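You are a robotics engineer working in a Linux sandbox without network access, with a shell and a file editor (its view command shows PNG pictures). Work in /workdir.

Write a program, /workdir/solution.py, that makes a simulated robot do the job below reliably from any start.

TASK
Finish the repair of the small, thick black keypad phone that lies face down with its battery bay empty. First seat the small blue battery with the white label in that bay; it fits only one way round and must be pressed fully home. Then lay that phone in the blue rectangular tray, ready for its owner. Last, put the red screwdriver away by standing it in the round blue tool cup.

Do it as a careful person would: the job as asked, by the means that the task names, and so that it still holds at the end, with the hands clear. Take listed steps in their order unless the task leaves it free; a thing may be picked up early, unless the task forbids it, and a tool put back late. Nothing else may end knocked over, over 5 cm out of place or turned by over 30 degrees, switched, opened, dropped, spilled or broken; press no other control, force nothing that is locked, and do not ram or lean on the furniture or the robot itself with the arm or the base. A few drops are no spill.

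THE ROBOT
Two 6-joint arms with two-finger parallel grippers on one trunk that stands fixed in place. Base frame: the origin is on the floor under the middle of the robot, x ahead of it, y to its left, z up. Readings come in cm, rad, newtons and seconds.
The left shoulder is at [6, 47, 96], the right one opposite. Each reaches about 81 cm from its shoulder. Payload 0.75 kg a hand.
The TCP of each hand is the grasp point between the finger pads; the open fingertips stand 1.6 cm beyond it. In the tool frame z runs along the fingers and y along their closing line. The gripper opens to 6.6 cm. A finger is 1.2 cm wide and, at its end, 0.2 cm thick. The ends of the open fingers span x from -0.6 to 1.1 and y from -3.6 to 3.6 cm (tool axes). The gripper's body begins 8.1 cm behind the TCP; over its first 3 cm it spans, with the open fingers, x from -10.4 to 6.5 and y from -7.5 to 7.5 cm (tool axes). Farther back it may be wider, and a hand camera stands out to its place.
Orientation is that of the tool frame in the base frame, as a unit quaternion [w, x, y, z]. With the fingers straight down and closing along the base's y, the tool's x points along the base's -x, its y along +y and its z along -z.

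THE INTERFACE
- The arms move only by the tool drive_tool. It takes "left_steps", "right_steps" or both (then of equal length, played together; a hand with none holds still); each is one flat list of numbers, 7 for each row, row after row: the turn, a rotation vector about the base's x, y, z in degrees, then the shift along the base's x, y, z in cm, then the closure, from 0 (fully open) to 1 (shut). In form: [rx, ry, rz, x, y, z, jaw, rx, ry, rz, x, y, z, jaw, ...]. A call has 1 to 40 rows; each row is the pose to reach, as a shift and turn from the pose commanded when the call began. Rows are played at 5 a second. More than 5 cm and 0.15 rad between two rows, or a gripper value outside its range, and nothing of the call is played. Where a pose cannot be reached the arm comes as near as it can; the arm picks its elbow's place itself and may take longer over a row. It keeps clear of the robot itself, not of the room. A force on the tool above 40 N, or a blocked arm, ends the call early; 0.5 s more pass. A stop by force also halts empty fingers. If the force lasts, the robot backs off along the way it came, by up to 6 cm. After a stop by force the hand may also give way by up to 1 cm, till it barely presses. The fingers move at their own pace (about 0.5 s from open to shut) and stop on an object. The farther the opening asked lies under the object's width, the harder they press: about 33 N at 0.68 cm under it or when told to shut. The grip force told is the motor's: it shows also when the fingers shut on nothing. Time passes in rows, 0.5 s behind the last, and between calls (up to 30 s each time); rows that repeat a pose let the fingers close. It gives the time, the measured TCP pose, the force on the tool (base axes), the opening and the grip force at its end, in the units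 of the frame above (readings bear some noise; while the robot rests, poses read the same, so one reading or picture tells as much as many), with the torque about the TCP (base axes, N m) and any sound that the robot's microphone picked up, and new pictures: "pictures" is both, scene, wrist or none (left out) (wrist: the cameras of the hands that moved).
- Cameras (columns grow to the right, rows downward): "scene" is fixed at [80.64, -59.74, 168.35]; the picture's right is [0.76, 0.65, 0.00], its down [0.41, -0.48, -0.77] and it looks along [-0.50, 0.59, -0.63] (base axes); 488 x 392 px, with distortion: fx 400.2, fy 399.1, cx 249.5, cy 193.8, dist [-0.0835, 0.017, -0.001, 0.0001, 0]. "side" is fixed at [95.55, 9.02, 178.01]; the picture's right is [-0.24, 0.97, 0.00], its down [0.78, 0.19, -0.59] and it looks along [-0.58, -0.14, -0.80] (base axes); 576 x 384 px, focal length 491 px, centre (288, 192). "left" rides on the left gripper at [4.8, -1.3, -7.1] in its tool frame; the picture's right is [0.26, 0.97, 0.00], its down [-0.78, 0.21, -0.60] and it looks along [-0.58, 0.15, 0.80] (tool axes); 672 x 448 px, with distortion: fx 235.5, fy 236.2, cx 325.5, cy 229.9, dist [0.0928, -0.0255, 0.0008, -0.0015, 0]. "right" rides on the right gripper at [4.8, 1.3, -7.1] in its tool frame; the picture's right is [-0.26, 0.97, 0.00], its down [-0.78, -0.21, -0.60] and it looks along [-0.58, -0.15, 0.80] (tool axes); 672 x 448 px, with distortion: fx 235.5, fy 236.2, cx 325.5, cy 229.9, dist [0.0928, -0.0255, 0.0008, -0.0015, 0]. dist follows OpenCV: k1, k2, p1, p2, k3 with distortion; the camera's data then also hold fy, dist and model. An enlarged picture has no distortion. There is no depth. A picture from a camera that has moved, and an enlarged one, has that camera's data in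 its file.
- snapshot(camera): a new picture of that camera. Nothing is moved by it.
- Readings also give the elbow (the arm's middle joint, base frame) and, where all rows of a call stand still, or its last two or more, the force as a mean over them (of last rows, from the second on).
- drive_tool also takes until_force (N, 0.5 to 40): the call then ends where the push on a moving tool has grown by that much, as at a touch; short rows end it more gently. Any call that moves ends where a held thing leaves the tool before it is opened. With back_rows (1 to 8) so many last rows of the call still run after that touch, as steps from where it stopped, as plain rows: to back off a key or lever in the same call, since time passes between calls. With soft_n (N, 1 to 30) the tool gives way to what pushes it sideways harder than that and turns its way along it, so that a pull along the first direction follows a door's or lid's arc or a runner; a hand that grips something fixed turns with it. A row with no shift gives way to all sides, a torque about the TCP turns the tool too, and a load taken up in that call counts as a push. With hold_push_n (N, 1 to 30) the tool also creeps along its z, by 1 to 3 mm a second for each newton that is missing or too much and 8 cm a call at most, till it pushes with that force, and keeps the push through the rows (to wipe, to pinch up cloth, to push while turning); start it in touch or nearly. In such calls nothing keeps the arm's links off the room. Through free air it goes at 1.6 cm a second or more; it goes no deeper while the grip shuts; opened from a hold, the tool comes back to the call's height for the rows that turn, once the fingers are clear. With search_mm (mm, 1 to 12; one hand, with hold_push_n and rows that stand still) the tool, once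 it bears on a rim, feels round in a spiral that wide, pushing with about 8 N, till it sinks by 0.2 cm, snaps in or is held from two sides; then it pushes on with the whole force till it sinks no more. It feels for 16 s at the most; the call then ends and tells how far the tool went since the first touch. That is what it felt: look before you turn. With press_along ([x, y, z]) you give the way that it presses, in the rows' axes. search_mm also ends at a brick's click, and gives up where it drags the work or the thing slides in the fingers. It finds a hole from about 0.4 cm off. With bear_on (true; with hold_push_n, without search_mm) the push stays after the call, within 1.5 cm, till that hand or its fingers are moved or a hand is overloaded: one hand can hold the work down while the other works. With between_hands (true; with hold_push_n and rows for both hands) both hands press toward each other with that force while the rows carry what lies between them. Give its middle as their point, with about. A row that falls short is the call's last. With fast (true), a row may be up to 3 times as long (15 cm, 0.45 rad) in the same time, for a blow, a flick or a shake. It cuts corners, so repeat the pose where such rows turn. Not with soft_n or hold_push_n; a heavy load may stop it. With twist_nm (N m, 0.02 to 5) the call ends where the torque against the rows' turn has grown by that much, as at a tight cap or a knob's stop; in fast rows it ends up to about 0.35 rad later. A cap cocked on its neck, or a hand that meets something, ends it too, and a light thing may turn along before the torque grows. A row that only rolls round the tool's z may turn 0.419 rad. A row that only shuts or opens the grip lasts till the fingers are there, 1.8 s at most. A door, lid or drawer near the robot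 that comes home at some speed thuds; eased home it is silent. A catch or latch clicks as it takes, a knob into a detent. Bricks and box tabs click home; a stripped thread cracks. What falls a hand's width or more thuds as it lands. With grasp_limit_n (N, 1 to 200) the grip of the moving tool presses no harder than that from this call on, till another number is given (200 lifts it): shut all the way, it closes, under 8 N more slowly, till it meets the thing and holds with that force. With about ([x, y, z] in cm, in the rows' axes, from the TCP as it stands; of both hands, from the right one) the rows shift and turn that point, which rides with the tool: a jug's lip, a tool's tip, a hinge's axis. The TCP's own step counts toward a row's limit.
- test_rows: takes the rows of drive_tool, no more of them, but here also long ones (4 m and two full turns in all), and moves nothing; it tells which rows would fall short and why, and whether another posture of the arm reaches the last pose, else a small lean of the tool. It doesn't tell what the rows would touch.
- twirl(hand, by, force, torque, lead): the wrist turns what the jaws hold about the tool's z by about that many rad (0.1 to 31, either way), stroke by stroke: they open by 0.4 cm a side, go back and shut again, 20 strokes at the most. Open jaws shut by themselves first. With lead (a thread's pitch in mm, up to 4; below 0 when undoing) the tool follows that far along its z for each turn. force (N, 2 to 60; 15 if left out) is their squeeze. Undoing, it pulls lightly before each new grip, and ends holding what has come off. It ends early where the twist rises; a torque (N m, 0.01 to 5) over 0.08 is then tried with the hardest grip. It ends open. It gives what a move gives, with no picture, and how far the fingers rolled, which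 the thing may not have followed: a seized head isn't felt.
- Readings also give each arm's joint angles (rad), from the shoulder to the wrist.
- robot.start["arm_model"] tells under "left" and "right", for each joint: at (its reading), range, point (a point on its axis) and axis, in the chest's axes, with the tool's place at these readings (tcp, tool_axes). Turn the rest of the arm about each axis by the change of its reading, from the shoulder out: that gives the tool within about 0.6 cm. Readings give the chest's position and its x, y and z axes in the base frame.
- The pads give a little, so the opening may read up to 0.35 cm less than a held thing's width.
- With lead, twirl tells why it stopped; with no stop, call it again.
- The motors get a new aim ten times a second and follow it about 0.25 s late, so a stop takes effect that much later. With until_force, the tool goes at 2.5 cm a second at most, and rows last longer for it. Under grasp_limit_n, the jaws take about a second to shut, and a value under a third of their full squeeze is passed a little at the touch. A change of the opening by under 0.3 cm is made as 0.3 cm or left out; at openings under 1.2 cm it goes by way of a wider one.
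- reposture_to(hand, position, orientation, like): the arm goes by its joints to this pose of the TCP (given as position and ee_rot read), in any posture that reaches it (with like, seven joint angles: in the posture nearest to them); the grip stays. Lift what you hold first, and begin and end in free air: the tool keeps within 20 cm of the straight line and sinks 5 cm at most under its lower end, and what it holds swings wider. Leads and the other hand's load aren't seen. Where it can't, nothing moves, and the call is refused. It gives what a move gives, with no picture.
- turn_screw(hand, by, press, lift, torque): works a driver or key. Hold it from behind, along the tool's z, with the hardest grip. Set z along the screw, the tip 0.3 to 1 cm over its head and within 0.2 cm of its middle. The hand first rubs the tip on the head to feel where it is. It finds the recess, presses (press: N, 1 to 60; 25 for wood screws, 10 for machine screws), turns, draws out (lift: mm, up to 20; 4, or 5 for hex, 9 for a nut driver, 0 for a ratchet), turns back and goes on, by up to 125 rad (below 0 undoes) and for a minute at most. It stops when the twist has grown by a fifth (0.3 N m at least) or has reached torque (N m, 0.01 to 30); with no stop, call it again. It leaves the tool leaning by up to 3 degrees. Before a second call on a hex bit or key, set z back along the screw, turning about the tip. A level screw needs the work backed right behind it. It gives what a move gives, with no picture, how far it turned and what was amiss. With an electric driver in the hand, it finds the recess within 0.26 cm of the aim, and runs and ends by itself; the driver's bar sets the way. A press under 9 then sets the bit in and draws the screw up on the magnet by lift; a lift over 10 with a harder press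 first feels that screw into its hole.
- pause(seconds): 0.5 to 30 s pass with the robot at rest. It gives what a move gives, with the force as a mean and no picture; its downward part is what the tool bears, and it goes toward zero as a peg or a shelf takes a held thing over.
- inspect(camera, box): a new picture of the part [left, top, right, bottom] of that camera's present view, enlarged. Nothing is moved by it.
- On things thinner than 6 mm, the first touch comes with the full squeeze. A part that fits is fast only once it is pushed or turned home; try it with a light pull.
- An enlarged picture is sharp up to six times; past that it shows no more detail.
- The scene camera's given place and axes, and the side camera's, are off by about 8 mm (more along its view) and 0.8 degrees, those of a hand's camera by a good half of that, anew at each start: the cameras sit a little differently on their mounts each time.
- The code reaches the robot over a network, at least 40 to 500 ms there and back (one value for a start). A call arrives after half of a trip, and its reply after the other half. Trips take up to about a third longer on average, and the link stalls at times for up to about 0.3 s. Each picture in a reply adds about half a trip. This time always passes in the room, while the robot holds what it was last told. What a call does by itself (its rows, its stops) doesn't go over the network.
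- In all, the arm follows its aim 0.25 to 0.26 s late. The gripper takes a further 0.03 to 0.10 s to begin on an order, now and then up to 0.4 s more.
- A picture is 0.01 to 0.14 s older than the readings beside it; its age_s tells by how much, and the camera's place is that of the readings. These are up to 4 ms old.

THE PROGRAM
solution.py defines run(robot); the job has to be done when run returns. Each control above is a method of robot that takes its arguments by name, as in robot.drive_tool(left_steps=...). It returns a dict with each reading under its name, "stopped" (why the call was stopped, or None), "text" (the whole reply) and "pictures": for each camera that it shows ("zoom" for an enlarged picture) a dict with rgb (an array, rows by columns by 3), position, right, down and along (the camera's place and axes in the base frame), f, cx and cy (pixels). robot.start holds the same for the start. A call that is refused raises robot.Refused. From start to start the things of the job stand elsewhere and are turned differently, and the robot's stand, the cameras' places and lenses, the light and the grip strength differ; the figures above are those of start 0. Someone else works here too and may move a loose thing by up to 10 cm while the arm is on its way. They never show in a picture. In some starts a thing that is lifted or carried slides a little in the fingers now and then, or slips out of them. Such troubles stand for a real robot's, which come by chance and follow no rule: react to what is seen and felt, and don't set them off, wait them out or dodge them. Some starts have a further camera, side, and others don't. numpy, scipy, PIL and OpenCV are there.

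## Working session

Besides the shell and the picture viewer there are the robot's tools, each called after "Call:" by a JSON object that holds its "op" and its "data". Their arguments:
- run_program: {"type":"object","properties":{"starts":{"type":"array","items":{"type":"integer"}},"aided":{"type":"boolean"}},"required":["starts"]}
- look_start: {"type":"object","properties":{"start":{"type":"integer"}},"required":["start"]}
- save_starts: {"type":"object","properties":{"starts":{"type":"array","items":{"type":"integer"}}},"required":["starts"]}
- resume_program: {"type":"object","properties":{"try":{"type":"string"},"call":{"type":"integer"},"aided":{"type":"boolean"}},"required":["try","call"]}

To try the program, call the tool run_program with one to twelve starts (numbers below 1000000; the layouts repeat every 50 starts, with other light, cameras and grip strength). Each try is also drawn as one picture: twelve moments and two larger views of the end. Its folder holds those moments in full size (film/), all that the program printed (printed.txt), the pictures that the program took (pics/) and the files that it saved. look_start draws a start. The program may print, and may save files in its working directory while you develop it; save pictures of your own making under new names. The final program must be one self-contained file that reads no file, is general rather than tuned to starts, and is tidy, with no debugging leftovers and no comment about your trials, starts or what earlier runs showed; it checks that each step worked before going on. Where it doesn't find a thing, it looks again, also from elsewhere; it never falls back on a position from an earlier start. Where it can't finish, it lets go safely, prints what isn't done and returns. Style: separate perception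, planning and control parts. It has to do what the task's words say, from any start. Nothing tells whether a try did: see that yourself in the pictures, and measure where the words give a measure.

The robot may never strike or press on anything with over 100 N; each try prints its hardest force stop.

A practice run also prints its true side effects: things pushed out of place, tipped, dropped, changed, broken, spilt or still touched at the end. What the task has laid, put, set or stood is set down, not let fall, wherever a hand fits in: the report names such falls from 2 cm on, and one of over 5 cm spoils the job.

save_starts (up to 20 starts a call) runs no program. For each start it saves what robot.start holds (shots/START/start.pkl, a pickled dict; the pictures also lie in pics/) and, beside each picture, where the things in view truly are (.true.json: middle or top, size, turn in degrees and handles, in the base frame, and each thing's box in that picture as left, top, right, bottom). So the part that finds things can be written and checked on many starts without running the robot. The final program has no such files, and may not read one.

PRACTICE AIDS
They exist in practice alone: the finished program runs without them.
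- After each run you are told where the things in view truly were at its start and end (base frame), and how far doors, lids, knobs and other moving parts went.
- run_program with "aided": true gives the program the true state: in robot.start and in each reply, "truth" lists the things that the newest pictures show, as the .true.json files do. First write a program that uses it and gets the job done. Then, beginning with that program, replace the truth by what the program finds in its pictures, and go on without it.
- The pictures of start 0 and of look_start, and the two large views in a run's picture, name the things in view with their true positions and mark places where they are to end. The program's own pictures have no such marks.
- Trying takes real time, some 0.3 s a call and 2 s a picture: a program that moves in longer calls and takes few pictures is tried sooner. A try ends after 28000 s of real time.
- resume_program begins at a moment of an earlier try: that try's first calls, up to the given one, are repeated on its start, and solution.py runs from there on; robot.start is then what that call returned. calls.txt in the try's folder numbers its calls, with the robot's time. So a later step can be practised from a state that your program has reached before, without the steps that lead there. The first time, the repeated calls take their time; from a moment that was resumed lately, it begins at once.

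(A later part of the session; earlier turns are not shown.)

```bash
cd /workdir && sed -n 1,420p src/p2_perception.py
```

```text
# ---------------------------------------------------------------- perception: pictures

class View:
    """A picture with its camera. `hidden` marks the pixels that something near covers."""

    def __init__(self, picture, correction=np.eye(4)):
        self.rgb = np.asarray(picture["rgb"], np.float32)
        self.size = np.array(self.rgb.shape[1::-1])
        self.focal = np.array([picture["f"], picture.get("fy", picture["f"])])
        self.centre = np.array([picture["cx"], picture["cy"]]) - 0.5
        self.distortion = np.array(picture.get("dist", np.zeros(5)), float)
        axes = np.column_stack([picture["right"], picture["down"], picture["along"]])
        self.pose = correction @ pose_of(Rotation.from_matrix(axes).as_matrix(), picture["position"])
        self.hidden = np.zeros(self.rgb.shape[:2], np.uint8)
        self._images = {}

    @property
    def eye(self):
        return self.pose[:3, 3]

    def project(self, points):
        local = apply(inverse(self.pose), points)
        plane = np.clip(local[..., :2] / np.maximum(local[..., 2:], 1e-3), -20, 20)
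        x, y = plane[..., 0], plane[..., 1]
        k1, k2, p1, p2, k3 = self.distortion
        square = np.minimum(x * x + y * y, 3.0)
        gain = 1 + square * (k1 + square * (k2 + square * k3))
        bent = np.stack([x * gain + 2 * p1 * x * y + p2 * (square + 2 * x * x),
                         y * gain + 2 * p2 * x * y + p1 * (square + 2 * y * y)], -1)
        return bent * self.focal + self.centre

    def shows(self, pixels, border=3):
        inside = np.all((pixels >= border) & (pixels <= self.size - 1 - border), axis=-1)
        index = np.clip(np.round(pixels), 0, self.size - 1).astype(int)
        return inside & (self.hidden[index[..., 1], index[..., 0]] == 0)

    def hide(self, points, margin=0.15):
        """Mark what lies behind the convex hull of these points as hidden."""
        points = points[apply(inverse(self.pose), points)[:, 2] > 0.5]
        if len(points) > 2:
            hull = cv2.convexHull(np.round(self.project(points)).astype(np.int32))
            cv2.fillPoly(self.hidden, [hull], 1)
            cv2.polylines(self.hidden, [hull], True, 1, int(2 * margin * self.scale(points)) + 1)

    def scale(self, points):
        """Pixels to the cm at these points."""
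        return self.focal[0] / max(np.median(apply(inverse(self.pose), points)[..., 2]), 2.0)

    def image(self, channel, blur):
        """The picture's brightness, redness or blueness, blurred by so many pixels."""
        blur = round(2 * blur) / 2
        if (channel, blur) not in self._images:
            weights = {"light": (0.4, 0.45, 0.15), "red": (1, -1.7, 0.7), "blue": (-1, 0, 1)}[channel]
            plain = self.rgb @ np.float32(weights)
            self._images[channel, blur] = cv2.GaussianBlur(plain, (0, 0), blur) if blur else plain
        return self._images[channel, blur]

    def sample(self, channel, pixels, blur):
        pixels = pixels.astype(np.float32)
        return cv2.remap(self.image(channel, blur), pixels[..., 0], pixels[..., 1], cv2.INTER_LINEAR,
                         borderMode=cv2.BORDER_REPLICATE)

    def tint(self, channel, pixels, blur):
        """A colour channel against the brightness. A colour cast adds about the same to it everywhere."""
        return self.sample(channel, pixels, blur) / (self.sample("light", pixels, blur) + 15)

    def level(self, channel, pixels, blur):
        """A channel on a scale that depends little on the exposure."""
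        if channel == "light":
            return np.log(np.maximum(self.sample("light", pixels, blur), 0) + 15)
        return np.clip(self.tint(channel, pixels, blur), 0, 1)


# ---------------------------------------------------------------- perception: shapes

def line(a, b, polarity, spacing=0.3):
    """Edge samples, a row each: point, direction, polarity (1: higher on the left, 0: either)."""
    a, b = np.array(a, float), np.array(b, float)
    count = max(1, int(round(np.linalg.norm(b - a) / spacing)))
    points = a + np.outer((np.arange(count) + 0.5) / count, b - a)
    return np.column_stack([points, np.tile(unit(b - a), (count, 1)), np.full(count, polarity)])


def chain(corners, polarity, spacing=0.3):
    return np.vstack([line(a, b, polarity, spacing) for a, b in zip(corners, np.roll(corners, -1, 0))])


def ring(x, y, z, radius, count):
    angles = np.arange(count) * 2 * np.pi / count
    return np.column_stack([x + radius * np.cos(angles), y + radius * np.sin(angles), np.full(count, z)])


def box(xs, ys, zs):
    return np.array(list(itertools.product(xs, ys, zs)), float)


def silhouette(corners, eye, spacing):
    """The outline of a convex body that stands out from its background."""
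    along = unit(corners.mean(0) - eye)
    right = unit(np.cross(along, (0.3, 0.9, 0.31)))
    rays = corners - eye
    flat = np.column_stack([rays @ right, rays @ np.cross(right, along)]) / np.maximum(rays @ along, 0.1)[:, None]
    return chain(corners[cv2.convexHull(np.float32(flat * 1000), returnPoints=False)[:, 0]], 1, spacing)


def within(x, y, half_width, low, high, radius=0.0):
    """Which points lie in a rectangle with rounded corners."""
    dx = np.maximum(np.abs(x) - half_width + radius, 0)
    dy = np.maximum(np.abs(y - (low + high) / 2) - (high - low) / 2 + radius, 0)
    return np.hypot(dx, dy) <= radius


class Shape:
    """What a thing looks like. Its origin is under its middle, z is up and y runs along it.

    `paint` gives the look from above for the coarse search (NaN: unknown), in the planes `layers`;
    `edges` gives the edges seen from a point, for the fine fit.
    """
    channel = "light"
    rest_height = 0.0
    may_lean = True
    rounding = 0.0
    wall = np.inf
    yaws = np.radians(np.arange(0, 360, 8))
    grain = 0.2
    contrast = 0.15
    proposals = 5
    least_match = 0.45
    least_support = 0.6
    least_seen = 0.2
    search_widths = (0.5, 0.3, 0.2, 0.12, 0.06, 0.04)

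    def coloured_right(self, view, pose):
        return True


class Battery(Shape):
    """The contacts are at +y, beside the blue part of the label."""
    name = "battery"
    corners = box((-1.95, 1.95), (-3.2, 3.2), (0, 0.5))
    layers = (0.5,)
    top = 0.5
    least_support = 0.75

    def paint(self, x, y):
        white = within(x, y, 1.78, -2.93, 0.5) | (y > 2.76)
        print_ = within(x + 0.97, y, 0.6, -1.0, 0.2) | within(x, y, 1.2, -2.4, -1.85)
        return np.where(within(x, y, 1.95, -3.2, 3.2), white - 0.45 * print_, np.nan)

    def edges(self, eye):
        z = self.top
        edges = [line((-1.6, -2.93, z), (1.6, -2.93, z), 1), line((1.78, -2.7, z), (1.78, 0.3, z), 1),
                 line((1.6, 0.505, z), (-1.6, 0.505, z), 1), line((-1.78, 0.3, z), (-1.78, -2.7, z), 1),
                 line((-1.8, 2.757, z), (1.8, 2.757, z), 1, 0.2)]
        for x in (0.6, 1.004, 1.408):
            edges += [line((x - 0.138, 2.95, z), (x - 0.138, 3.13, z), 1), line((x + 0.138, 2.95, z), (x + 0.138, 3.13, z), -1)]
        return np.vstack(edges)

    def coloured_right(self, view, pose):
        def blueness(ys):
            pixels = view.project(apply(pose, box(np.linspace(-1.7, 1.7, 8), ys, [self.top])))
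            seen = view.shows(pixels, 0)
            return np.median(view.tint("blue", pixels[None], 0.5)[0][seen]) if seen.any() else np.nan
        return not blueness((0.7, 1.5, 2.1)) - blueness((-1.3, -1.5, -2.7)) < 0.1


class Phone(Shape):
    """The camera hump with its silver plate is at +y; the bay's pins stand against the hump."""
    name = "phone"
    corners = box((-2.6, 2.6), (-6.1, 6.1), (0, 1.42))
    layers = (1.5,)
    rim, floor, hump = 1.41, 0.91, 1.56
    bay_half_width, bay_foot = 2.15, -4.94
    seat = shift(0, -1.48, 0.87)
    plate = np.array([(-1.5, 2.59), (1.5, 2.59), (1.6, 4.7), (0.4, 5.3), (-1.6, 5.0)])
    lens = (0.7, 4.19)
    rounding = 1.0
    contrast = 0.1
    proposals = 20
    least_support = 0.7

    def paint(self, x, y):
        following = np.roll(self.plate, -1, 0)
        on_plate = np.all([(b[0] - a[0]) * (y - a[1]) >= (b[1] - a[1]) * (x - a[0]) for a, b in zip(self.plate, following)], 0)
        bright = on_plate & (np.hypot(x - self.lens[0], y - self.lens[1]) > 0.32)
        bay = within(x, y, self.bay_half_width, self.bay_foot, 1.9)
        return np.where(within(x, y, 2.55, -6.05, 6.05, 1.0) & ~bay, bright, np.nan)

    def body_edges(self, eye):
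        z = self.hump
        edges = [line((-1.25, 2.59, z), (1.25, 2.59, z), 1, 0.2), line((1.51, 2.8, z), (1.595, 4.5, z), 1, 0.2),
                 line((1.4, 4.8, z), (0.55, 5.22, z), 1, 0.2), line((0.2, 5.27, z), (-1.3, 5.04, z), 1, 0.2),
                 line((-1.58, 4.7, z), (-1.5, 2.8, z), 1, 0.2), chain(ring(*self.lens, z + 0.035, 0.325, 10), -1)]
        for side in (-1, 1):
            if side * eye[0] < 2.6:
                edges.append(line((side * 2.6, -4.8, self.rim), (side * 2.6, 4.8, self.rim), 0, 0.5))
            if side * eye[1] < 6.1:
                y, top = (6.0, z) if side * (6.1 - eye[1]) > 0.67 * eye[2] > 0 else (side * 6.1, self.rim)
                edges.append(line((-1.5, y, top), (1.5, y, top), 0, 0.5))
        return edges

    def edges(self, eye):
        edges = self.body_edges(eye)
        for side in (-1, 1):
            x = side * self.bay_half_width
            if self.bay_half_width - side * eye[0] > 0.15 * eye[2]:
                edges += [line((x, -4.6, self.rim), (x, 1.5, self.rim), -side, 0.5), line((x, -4.6, self.floor), (x, 1.2, self.floor), side, 0.7)]
        if eye[1] - self.bay_foot > 0.15 * eye[2]:
            edges += [line((-1.8, self.bay_foot, self.rim), (1.8, self.bay_foot, self.rim), -1, 0.5),
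                      line((-1.6, self.bay_foot, self.floor), (1.6, self.bay_foot, self.floor), 1, 0.7)]
        return np.vstack(edges)

    def coloured_right(self, view, pose):
        pixels = view.project(apply(pose, box((-1.2, 0.0, 1.2), (2.2, 3.2, 5.0), [self.hump])))[None]
        return np.median(view.level("red", pixels, 0.5) + view.level("blue", pixels, 0.5)) < 0.35


class PhoneBack(Phone):
    """The phone without its bay, for when something may lie on that."""

    def edges(self, eye):
        return np.vstack(self.body_edges(eye))


class LoadedPhone(Phone):
    """The phone with the battery in its bay. The battery has play along the bay, so only its lengthwise edges count."""
    name = "phone with its battery"

    def edges(self, eye):
        battery = BATTERY.edges(eye)
        battery[:, :3] = apply(self.seat, battery[:, :3])
        return np.vstack(self.body_edges(eye) + [battery[(battery[:, 4] != 0) & (battery[:, 1] < 0)]])


class Tray(Shape):
    name = "tray"
    corners = np.vstack([ring(*centre, 0.5, 12) for centre in box((-4.5, 4.5), (-6.5, 6.5), (0, 3.5))])
    rounding = 0.5
    layers = (0.0, 3.5)
    channel = "blue"
    yaws = np.radians(np.arange(0, 180, 10))
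    grain = 0.5
    search_widths = (1.5, 1.0, 0.5, 0.3, 0.15, 0.1)
    floor = wall = 0.25
    may_lean = False
    least_match, least_support = 0.4, 0.65

    def paint(self, x, y):
        return np.where(within(x, y, 7.5, -9.5, 9.5) & ~within(x, y, 3.0, -5.5, 5.5), within(x, y, 5.0, -7.0, 7.0), np.nan)

    def edges(self, eye):
        return silhouette(self.corners, eye, 0.6)

    def coloured_right(self, view, pose):
        return filled(self, view, pose, chain(box((-4.5, 4.5), (-6.5, 6.5), [3.2])[[0, 1, 3, 2]], 0, 1.5)[:, :3], 0.4)


class Cup(Shape):
    name = "cup"
    radius = rounding = 3.81
    height, floor, wall = 8.5, 0.8, 0.4
    corners = np.vstack([ring(0, 0, 0, 3.61, 40), ring(0, 0, height, radius, 40)])
    layers = (0.0, 4.25, 8.5)
    channel = "blue"
    yaws = (0.0,)
    grain = 0.4
    contrast = 0.06
    may_lean = False
    least_match, least_support, least_seen = 0.35, 0.7, 0.58
    search_widths = (1.5, 1.0, 0.5, 0.3, 0.2, 0.15)

    def paint(self, x, y):
        return np.where(np.hypot(x, y) < 6.0, np.hypot(x, y) < self.radius, np.nan)

    def edges(self, eye):
        return silhouette(self.corners, eye, 0.6)

    def coloured_right(self, view, pose):
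        return filled(self, view, pose, np.vstack([ring(0, 0, z, 2.6, 8) for z in (1, 4, 7.5)]), 0.2)


class Screwdriver(Shape):
    """The origin is on its axis. From the tip at +y: steel, a red hexagon with silver rings, a knurl, a wider cap."""
    name = "screwdriver"
    tip = 5.15
    corners = box((-0.6, 0.6), (-6.35, tip), (-0.5, 0.6))
    rest_height = 0.5
    layers = (0.0,)
    channel = "red"
    yaws = np.radians(np.arange(0, 360, 6))
    rings = -1.78 + 0.7 * np.arange(5)
    cap = np.vstack([ring(0, 0, y, r, 12)[:, [0, 2, 1]] for y, r in ((-5.15, 0.35), (-5.7, 0.63), (-6.35, 0.63))])
    least_support = 0.67
    search_widths = (0.6, 0.4, 0.25, 0.15, 0.12)

    def paint(self, x, y):
        red = within(x, y, 0.5, -5.2, 2.1) | within(x, y, 0.7, -6.35, -5.4)
        return np.where(within(x, y, 1.8, -7.6, 4.5), red, np.nan)

    def edges(self, eye):
        up = unit(eye * (1, 0, 1))
        right = np.cross((0, 1, 0), up)

        def side(y0, y1, offset, spacing):
            return line(offset * right + (0, y0, 0), offset * right + (0, y1, 0), np.sign(offset), spacing)

        def across(y, polarity, spacing):
            return line(0.44 * up + 0.24 * right + (0, y, 0), 0.44 * up - 0.24 * right + (0, y, 0), polarity, spacing)

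        cap = silhouette(self.cap, eye, 0.2)
        edges = [across(2.11, 1, 0.06), cap[cap[:, 1] < -5.5]]
        for sign in (-1, 1):
            edges.append(side(-4.3, -2.1, sign * 0.44, 0.25))
            edges += [side(y + 0.15, y + 0.55, sign * 0.49, 0.2) for y in self.rings] + [side(1.7, 2.0, sign * 0.49, 0.15)]
            edges += [across(y - sign * 0.055, sign, 0.24) for y in self.rings]
        return np.vstack(edges)

    def coloured_right(self, view, pose):
        red = box([0], (*np.arange(-6.2, -5.5, 0.15), -4, -3.5, -3, -2.5, *(self.rings + 0.35)), [0])
        return filled(self, view, pose, red, 0.3) and not filled(self, view, pose, box([0], (3.0, 3.3, 3.6), [0]), 0.3)


def filled(shape, view, pose, points, least):
    """Whether most of these points of a shape show its colour."""
    pixels = view.project(apply(pose, points))
    levels = view.level(shape.channel, pixels[None], 0.5)[0][view.shows(pixels, 0)]
    return len(levels) > 0 and np.mean(levels > least) > 0.7


class Fingers(Shape):
    """The outline of the fully open fingers in the tool frame; it tells how the hand's camera sits."""
    contrast = 0.08
    search_widths = (0.5, 0.3, 0.15, 0.08)
    corners = box((-0.8, 1.6), (-4.3, 4.3), (-1.0, 1.6))

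    def edges(self, eye):
        edges = []
        for side in (-1, 1):
            ridge, back, flare, end = (0.989, -0.12, 0.089, 1.66) if side * eye[1] > 0 else (0.955, -0.095, 0.208, 1.62)
            y = side * 3.3
            edges += [line((ridge + 0.056, side * 3.367, 1.35), (ridge + 0.492, side * 4.098, -0.6), side, 0.13),
                      line((0.1, y, end), (0.75, y, end), side, 0.07),
                      line((back - 0.25 * flare, y, 1.35), (back - 2.5 * flare, y, -0.9), -side, 0.14)]
        return np.vstack(edges)


BATTERY, PHONE, PHONE_BACK, LOADED_PHONE = Battery(), Phone(), PhoneBack(), LoadedPhone()
TRAY, CUP, SCREWDRIVER, FINGERS = Tray(), Cup(), Screwdriver(), Fingers()


# ---------------------------------------------------------------- perception: search and fit

@dataclass
class Sighting:
    pose: np.ndarray
    support: float
    seen: float
    match: float = 0.0

    @property
    def evidence(self):
        """Edges that are found count for a sighting, edges that are missed against it, hidden ones not at all."""
        return self.seen * (self.support - 0.4)


def propose(shape, view, area, lift):
    """Likely flat poses in an area (x0, x1, y0, y1), by masked correlation in top views of the picture."""
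    reach = np.linalg.norm(shape.corners[:, :2], axis=1).max() + 2.5
    half = int(reach / shape.grain)
    xs = np.arange(area[0] - half * shape.grain, area[1] + reach, shape.grain)
    ys = np.arange(area[2] - half * shape.grain, area[3] + reach, shape.grain)
    size = [fft.next_fast_len(len(axis), True) for axis in (xs, ys)]
    tops = []
    for height in shape.layers:
        points = np.stack(np.broadcast_arrays(xs[:, None], ys, COUNTER_Z + shape.rest_height + lift + height), -1)
        pixels = view.project(points)
        valid = np.float32(view.shows(pixels, 0))
        if not valid.any():
            return []
        level = view.level(shape.channel, pixels, 0.4 * shape.grain * view.scale(points[valid > 0]))
        level = (level - level[valid > 0].mean()) * valid
        tops.append([fft.rfft2(layer, size) for layer in (valid, level, level * level)])

    def correlate(spectrum, kernel):
        return fft.irfft2(spectrum * kernel, size)[:len(xs) - 2 * half, :len(ys) - 2 * half]

    offsets = np.arange(-half, half + 1) * shape.grain
    scores = []
    for yaw in shape.yaws:
        cos, sin = np.cos(yaw), np.sin(yaw)
        paint = shape.paint(cos * offsets[:, None] + sin * offsets, cos * offsets - sin * offsets[:, None])
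        mask = np.float32(~np.isnan(paint))
        paint = np.float32(np.nan_to_num(paint - np.nanmean(paint)))
        ones, plain, square = (np.conj(fft.rfft2(layer, size)) for layer in (mask, paint, paint * paint))
        score = 0
        for valid, level, level_square in tops:
            pixels = np.maximum(correlate(valid, ones), 1)
            level_sum, paint_sum = correlate(level, ones), correlate(valid, plain)
            level_spread = np.maximum(correlate(level_square, ones) - level_sum ** 2 / pixels, 0) + pixels * 0.08 ** 2
            paint_spread = np.maximum(correlate(valid, square) - paint_sum ** 2 / pixels, 0.7 * np.sum(paint * paint))
            shared = correlate(level, plain) - level_sum * paint_sum / pixels
            score = score + shared / np.sqrt(level_spread * paint_spread) * (pixels > 0.5 * mask.sum())
        scores.append(score / len(tops))
    scores = np.array(scores)
    peaks = np.argwhere((scores == ndimage.maximum_filter(scores, (5, 9, 9), mode=("wrap", "nearest", "nearest")))
                        & (scores > shape.least_match))
    peaks = sorted(map(tuple, peaks), key=lambda peak: -scores[peak])[:shape.proposals]
    return [(flat_pose(xs[i + half], ys[j + half], shape.yaws[k]) @ shift(z=shape.rest_height + lift), float(scores[k, i, j]))
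            for k, i, j in peaks]


def share_seen(edges, seen):
    """How much of a shape's edges is seen; it takes both lengthwise and crosswise ones."""
    lengthwise = np.abs(edges[:, 4]) > np.abs(edges[:, 3])
    if lengthwise.all() or not lengthwise.any():
        return seen.mean(-1)
    return np.sqrt(seen[..., lengthwise].mean(-1) * seen[..., ~lengthwise].mean(-1))


def measure_edges(shape, view, pose, width):
```

```bash
cd /workdir && sed -n 420,660p src/p2_perception.py
```

```text
def measure_edges(shape, view, pose, width):
    """For the visible edge samples: their points, picture normals, nearest edge pixels and whether one was found."""
    edges = shape.edges(apply(inverse(pose), view.eye))
    points = apply(pose, edges[:, :3])
    pixels = view.project(points)
    seen = view.shows(pixels)
    if seen.sum() < 8:
        return None
    share = share_seen(edges, seen)
    edges, pixels, points = edges[seen], pixels[seen], points[seen]
    tangents = unit(view.project(points + 0.01 * edges[:, 3:6] @ pose[:3, :3].T) - pixels)
    normals = tangents[:, ::-1] * (1, -1)
    scale = view.scale(points)
    radius = max(2.0, width * scale)
    blur = max(0.5, radius / 5)
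    steps = np.linspace(-radius, radius, 25)
    across = pixels[:, None] + steps[:, None] * normals[:, None]
    slope = 0
    for along in np.linspace(-0.08, 0.08, 5) * scale:
        centre = across + along * tangents[:, None]
        offset = max(1.0, blur) * normals[:, None]
        slope = slope + (view.sample(shape.channel, centre + offset, blur) - view.sample(shape.channel, centre - offset, blur)) / 5
    polarity = edges[:, 6:]
    slope = np.where(polarity == 0, np.abs(slope), slope * polarity)
    inner = slope[:, 1:-1]
    crests = np.where((inner >= slope[:, :-2]) & (inner >= slope[:, 2:]), inner, 0)
    best = np.argmax(crests * np.exp(-(steps[1:-1] / radius) ** 2), axis=1)
    rows = np.arange(len(best))
    before, peak, after = slope[rows, best], slope[rows, best + 1], slope[rows, best + 2]
    between = np.clip(0.5 * (before - after) / np.minimum(before - 2 * peak + after, -1e-6), -0.5, 0.5)
    targets = pixels + (steps[best + 1] + between * (steps[1] - steps[0]))[:, None] * normals
    found = crests[rows, best] > shape.contrast * (view.sample("light", targets[None], blur)[0] + 10)
    return edges[:, :3], normals, targets, found & view.shows(targets, 1), radius, share


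def nudged(pose, step, pivot):
    """A pose shifted by a step's first half, and turned by its second half about a point of the pose's frame."""
    rotation = rotation_by(step[3:])
    return pose @ pose_of(rotation, step[:3] + pivot - rotation @ pivot)


LYING, LEANING = (3, 3, 1, 0.07, 0.07, 0.3), (3, 3, 2, 0.3, 0.3, 0.3)


def fit(shape, views, guess, leeway, widths=None, pivot=np.zeros(3)):
    """Fit a shape's pose to the edges in the views. `leeway` is how far the guess may be off."""
    step, leeway = np.zeros(6), np.array(leeway, float)
    for width in np.repeat(widths or shape.search_widths, 2):
        measured = [(view, measure_edges(shape, view, nudged(guess, step, pivot), width)) for view in views]
        measured = [(view, *edges) for view, edges in measured if edges]
        if not measured:
            return Sighting(guess, 0.0, 0.0)

        def misses(step):
            pose = nudged(guess, step, pivot)
            return np.concatenate([np.sum((view.project(apply(pose, points)) - targets) * normals, axis=1) / radius
                                   for view, points, normals, targets, _, radius, _ in measured])

        found = np.concatenate([edges[4] for edges in measured])
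        miss = misses(step)
        slopes = np.column_stack([(misses(step + 1e-4 * axis) - miss) / 1e-4 for axis in np.eye(6)])
        change = np.zeros(6)
        for softness in (0.6, 0.4, 0.25, 0.15):
            weights = found / (1 + ((miss + slopes @ change) / softness) ** 2) ** 2 / 0.5 ** 2
            normal = slopes.T @ (slopes * weights[:, None]) + np.diag(leeway ** -2)
            change = -np.linalg.solve(normal, slopes.T @ (weights * miss) + step / leeway ** 2)
        step = step + change
    support = np.mean(found & (np.abs(misses(step)) < 0.45))
    return Sighting(nudged(guess, step, pivot), float(support), max(edges[6] for edges in measured))


def search(shape, view, area, lift=0.0):
    """The sightings of a shape about so far over an area of the counter, the best first. Off the counter it may lean."""
    if shape is LOADED_PHONE:
        guesses = [(sighting.pose @ inverse(PHONE.seat), sighting.match)
                   for sighting in search(BATTERY, view, area, lift + PHONE.seat[2, 3])]
    else:
        guesses = propose(shape, view, area, lift)
    sightings = []
    for guess, match in guesses:
        sighting = fit(shape, [view], guess, LEANING if lift > 1 else LYING)
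        sighting.match = match
        if shape.coloured_right(view, sighting.pose):
            sightings.append(sighting)
    return sorted(sightings, key=lambda sighting: -sighting.evidence - sighting.match)


def scan(shape, view, guess, distance, angle):
    """The few poses near a guess, shifted across the view and turned in their plane, whose edges match the picture best."""
    grain = shape.search_widths[2]
    edges = shape.edges(apply(inverse(guess), view.eye))
    steps = grain * np.arange(-int(distance / grain), int(distance / grain) + 1)
    offsets = box(steps, steps, [0]) @ view.pose[:3, :3].T
    reach = np.linalg.norm(edges[:, :2], axis=1).max()
    yaws = grain / reach * np.arange(-int(angle * reach / grain), int(angle * reach / grain) + 1)
    scores = []
    for yaw in yaws:
        pose = guess @ turn("z", yaw)
        points = apply(pose, edges[:, :3]) + offsets[:, None]
        pixels = view.project(points)
        blur = max(0.5, 0.4 * grain * view.scale(points[len(offsets) // 2]))
        sideways = 1.5 * blur * unit(view.project(points + 0.01 * edges[:, 3:6] @ pose[:3, :3].T) - pixels)[..., ::-1] * (1, -1)
        slope = view.sample(shape.channel, pixels + sideways, blur) - view.sample(shape.channel, pixels - sideways, blur)
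        slope = np.where(edges[:, 6] == 0, np.abs(slope), slope * edges[:, 6]) / (view.sample("light", pixels, blur) + 10)
        scores.append(np.mean(view.shows(pixels) * (np.clip(slope / (3 * shape.contrast), 0, 1) - 0.2), axis=1))
    scores = np.reshape(scores, (len(yaws), len(steps), len(steps)))
    peaks = sorted(map(tuple, np.argwhere(scores == ndimage.maximum_filter(scores, 3))), key=lambda peak: -scores[peak])
    return [shift(*offsets[i * len(steps) + j]) @ guess @ turn("z", yaws[k]) for k, i, j in peaks[:4]]


def laid_flat(shape, pose):
    return flat_pose(*pose[:2, 3], yaw_of(pose)) @ shift(z=shape.rest_height)


def around(pose, distance):
    x, y = pose[:2, 3]
    return x - distance, x + distance, y - distance, y + distance


def like(shape, pose, other):
    """Of the poses in which a thing looks the same, the one that is nearest to another."""
    if shape is CUP:
        return pose @ turn("z", -turned(pose, other))
    return pose @ turn("z", np.pi) if shape is TRAY and abs(turned(pose, other)) > np.pi / 2 else pose


def has_moved(shape, pose, before, distance=3.5):
    return apart(pose, before) > distance or abs(turned(like(shape, pose, before), before)) > 0.19


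def convincing(shape, view, sightings, doubt):
    """The sightings that convince. The less is seen and the less is known of the place, the better the edges have to match."""
    for sighting in sightings:
        needed = shape.least_support + 0.3 * min(doubt, 1) * max(0.8 - sighting.seen, 0)
        if sighting.seen > shape.least_seen and sighting.support >= needed and shape.coloured_right(view, sighting.pose):
            yield sighting


def best_of(sightings):
    """The best of some sightings, or None. Earlier ones are preferred, and a very good one is taken at once."""
    best = None
    for sighting in sightings:
        if best is None or sighting.evidence > best.evidence + 0.02:
            best = sighting
        if best.support > 0.9 and best.seen > 0.6:
            break
    return best


def in_plain_view(shape, view, sighting):
    """Whether most of a thing is seen, and a flat one not edge on."""
    from_above = unit(apply(inverse(sighting.pose), view.eye))[2] > 0.35
    return sighting.seen > 0.5 and (from_above or shape in (CUP, SCREWDRIVER))


def recognise(shape, view, guess, doubt):
    """A convincing sighting of a thing that is expected within `doubt` of a pose, or None."""
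    angle = 0.02 + 0.03 * doubt
    leeway = (doubt + 0.3, doubt + 0.3, 0.2 + 0.4 * doubt, angle, angle, 3 * angle)

    def sightings():
        yield fit(shape, [view], guess, leeway)
        for farther in (0, -1, 1) if doubt >= 1 else (0,):
            middle = shift(*farther * view.pose[:3, 2]) @ guess
            for start in [middle] + scan(shape, view, middle, doubt + 0.6, 0.0 if shape is CUP else 2 * angle):
                yield fit(shape, [view], start, leeway, shape.search_widths[2:])
        if doubt >= 1:
            yield from search(shape, view, around(guess, doubt + 2.0), guess[2, 3] - COUNTER_Z - shape.rest_height)

    def leaning():
        for pitch, roll in ((0, 0), (0.3, 0), (-0.3, 0), (0, 0.4), (0, -0.4)) if shape.may_lean and doubt >= 1 else ():
            yield fit(shape, [view], guess @ turn("x", pitch) @ turn("y", roll), LEANING)

    return best_of(convincing(shape, view, sightings(), doubt)) or best_of(convincing(shape, view, leaning(), doubt))


def recognise_held(shape, view, guess, pivot):
    """A convincing sighting of a thing in the fingers, which may have slid, sunk or swung about a point of it; or None."""
    slides = [(along, 0) for along in (0, 0.35, -0.35, 0.75, -0.75, 1.2, -1.2)] + [(0, -0.5), (0, -1.0)]
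    starts = (nudged(guess, np.array([0, *slide, swing, 0, 0]), pivot) for swing in (0, 0.2, -0.2, 0.4, -0.4, 0.6, -0.6) for slide in slides)
    sightings = (fit(shape, [view], start, (0.25, 0.5, 0.35, 0.17, 0.04, 0.04), shape.search_widths[1:], pivot) for start in starts)
    if shape is SCREWDRIVER:
        # It is seen through the gap between the fingers, and how much of it they hide is not known.
        view.hidden[:] = 0
        return best_of(sighting for sighting in sightings if sighting.support > 0.3 and sighting.seen > 0.5)
    return best_of(convincing(shape, view, sightings, 1.0))


def against_seat(things):
    """The battery's pose in the frame of its seat."""
    return inverse(things[PHONE] @ PHONE.seat) @ things[BATTERY]


def over_bay(offset):
    """Whether a battery at this pose against its seat lies the right way round, with most of it over the bay."""
    return abs(offset[0, 3]) < 1.2 and abs(offset[1, 3]) < 0.6 and abs(turned(offset, np.eye(4))) < 0.4


def covers_plate(offset):
    """Whether a battery at this pose against its seat may hide the plate that the phone is known by."""
    return apply(PHONE.seat @ offset, BATTERY.corners)[:, 1].max() > 2.4


def in_bay(offset):
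    """Whether a battery at this pose against its seat lies within the bay, ready to be pressed."""
    return np.linalg.norm(offset[:2, 3]) < 0.25 and abs(turned(offset, np.eye(4))) < 0.07 and offset[2, 3] < 0.33


def is_home(offset, before, snap_heard):
    """Whether a pressed battery is fully home, from its poses against its seat now and before the press."""
    if snap_heard:
        return tilt_of(offset) < 0.06 and (offset[2, 3] < 0.11 or before[2, 3] - offset[2, 3] > 0.07)
    return tilt_of(offset) < 0.03 and offset[2, 3] < 0.035


def in_tray(things):
    """Whether the phone lies flat on the tray's floor."""
    pose = inverse(things[TRAY]) @ things[LOADED_PHONE]
    return abs(pose[0, 3]) < 3.0 and abs(pose[1, 3]) < 1.6 and pose[2, 3] < 1.0 and tilt_of(pose) < 0.1


def red_in_cup(view, cup):
    """The area of red within the cup's mouth, in cm^2."""
    steps = np.arange(-3.3, 3.35, 0.1)
    points = box(steps, steps, [CUP.height])
    pixels = view.project(apply(cup, points[np.hypot(*points[:, :2].T) < 3.3]))
    return 0.01 * np.sum((view.level("red", pixels[None], 0.5)[0] > 0.4) & view.shows(pixels, 0))


def find_fingers(views):
    """Where the open fingers truly are in views given in the tool frame."""
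    starts = [(0, 0, 0), *box((-0.4, 0.4), (-0.4, 0.4), (-0.5, 0.5))]
    loose = [fit(FINGERS, views, shift(*start), (1.2, 1.2, 1.2, 0.006, 0.006, 0.006)) for start in starts]
    best = max(loose, key=lambda sighting: sighting.support)
    return fit(FINGERS, views, best.pose, (1, 1, 1, 0.004, 0.004, 0.004), (0.15, 0.08, 0.06))
```

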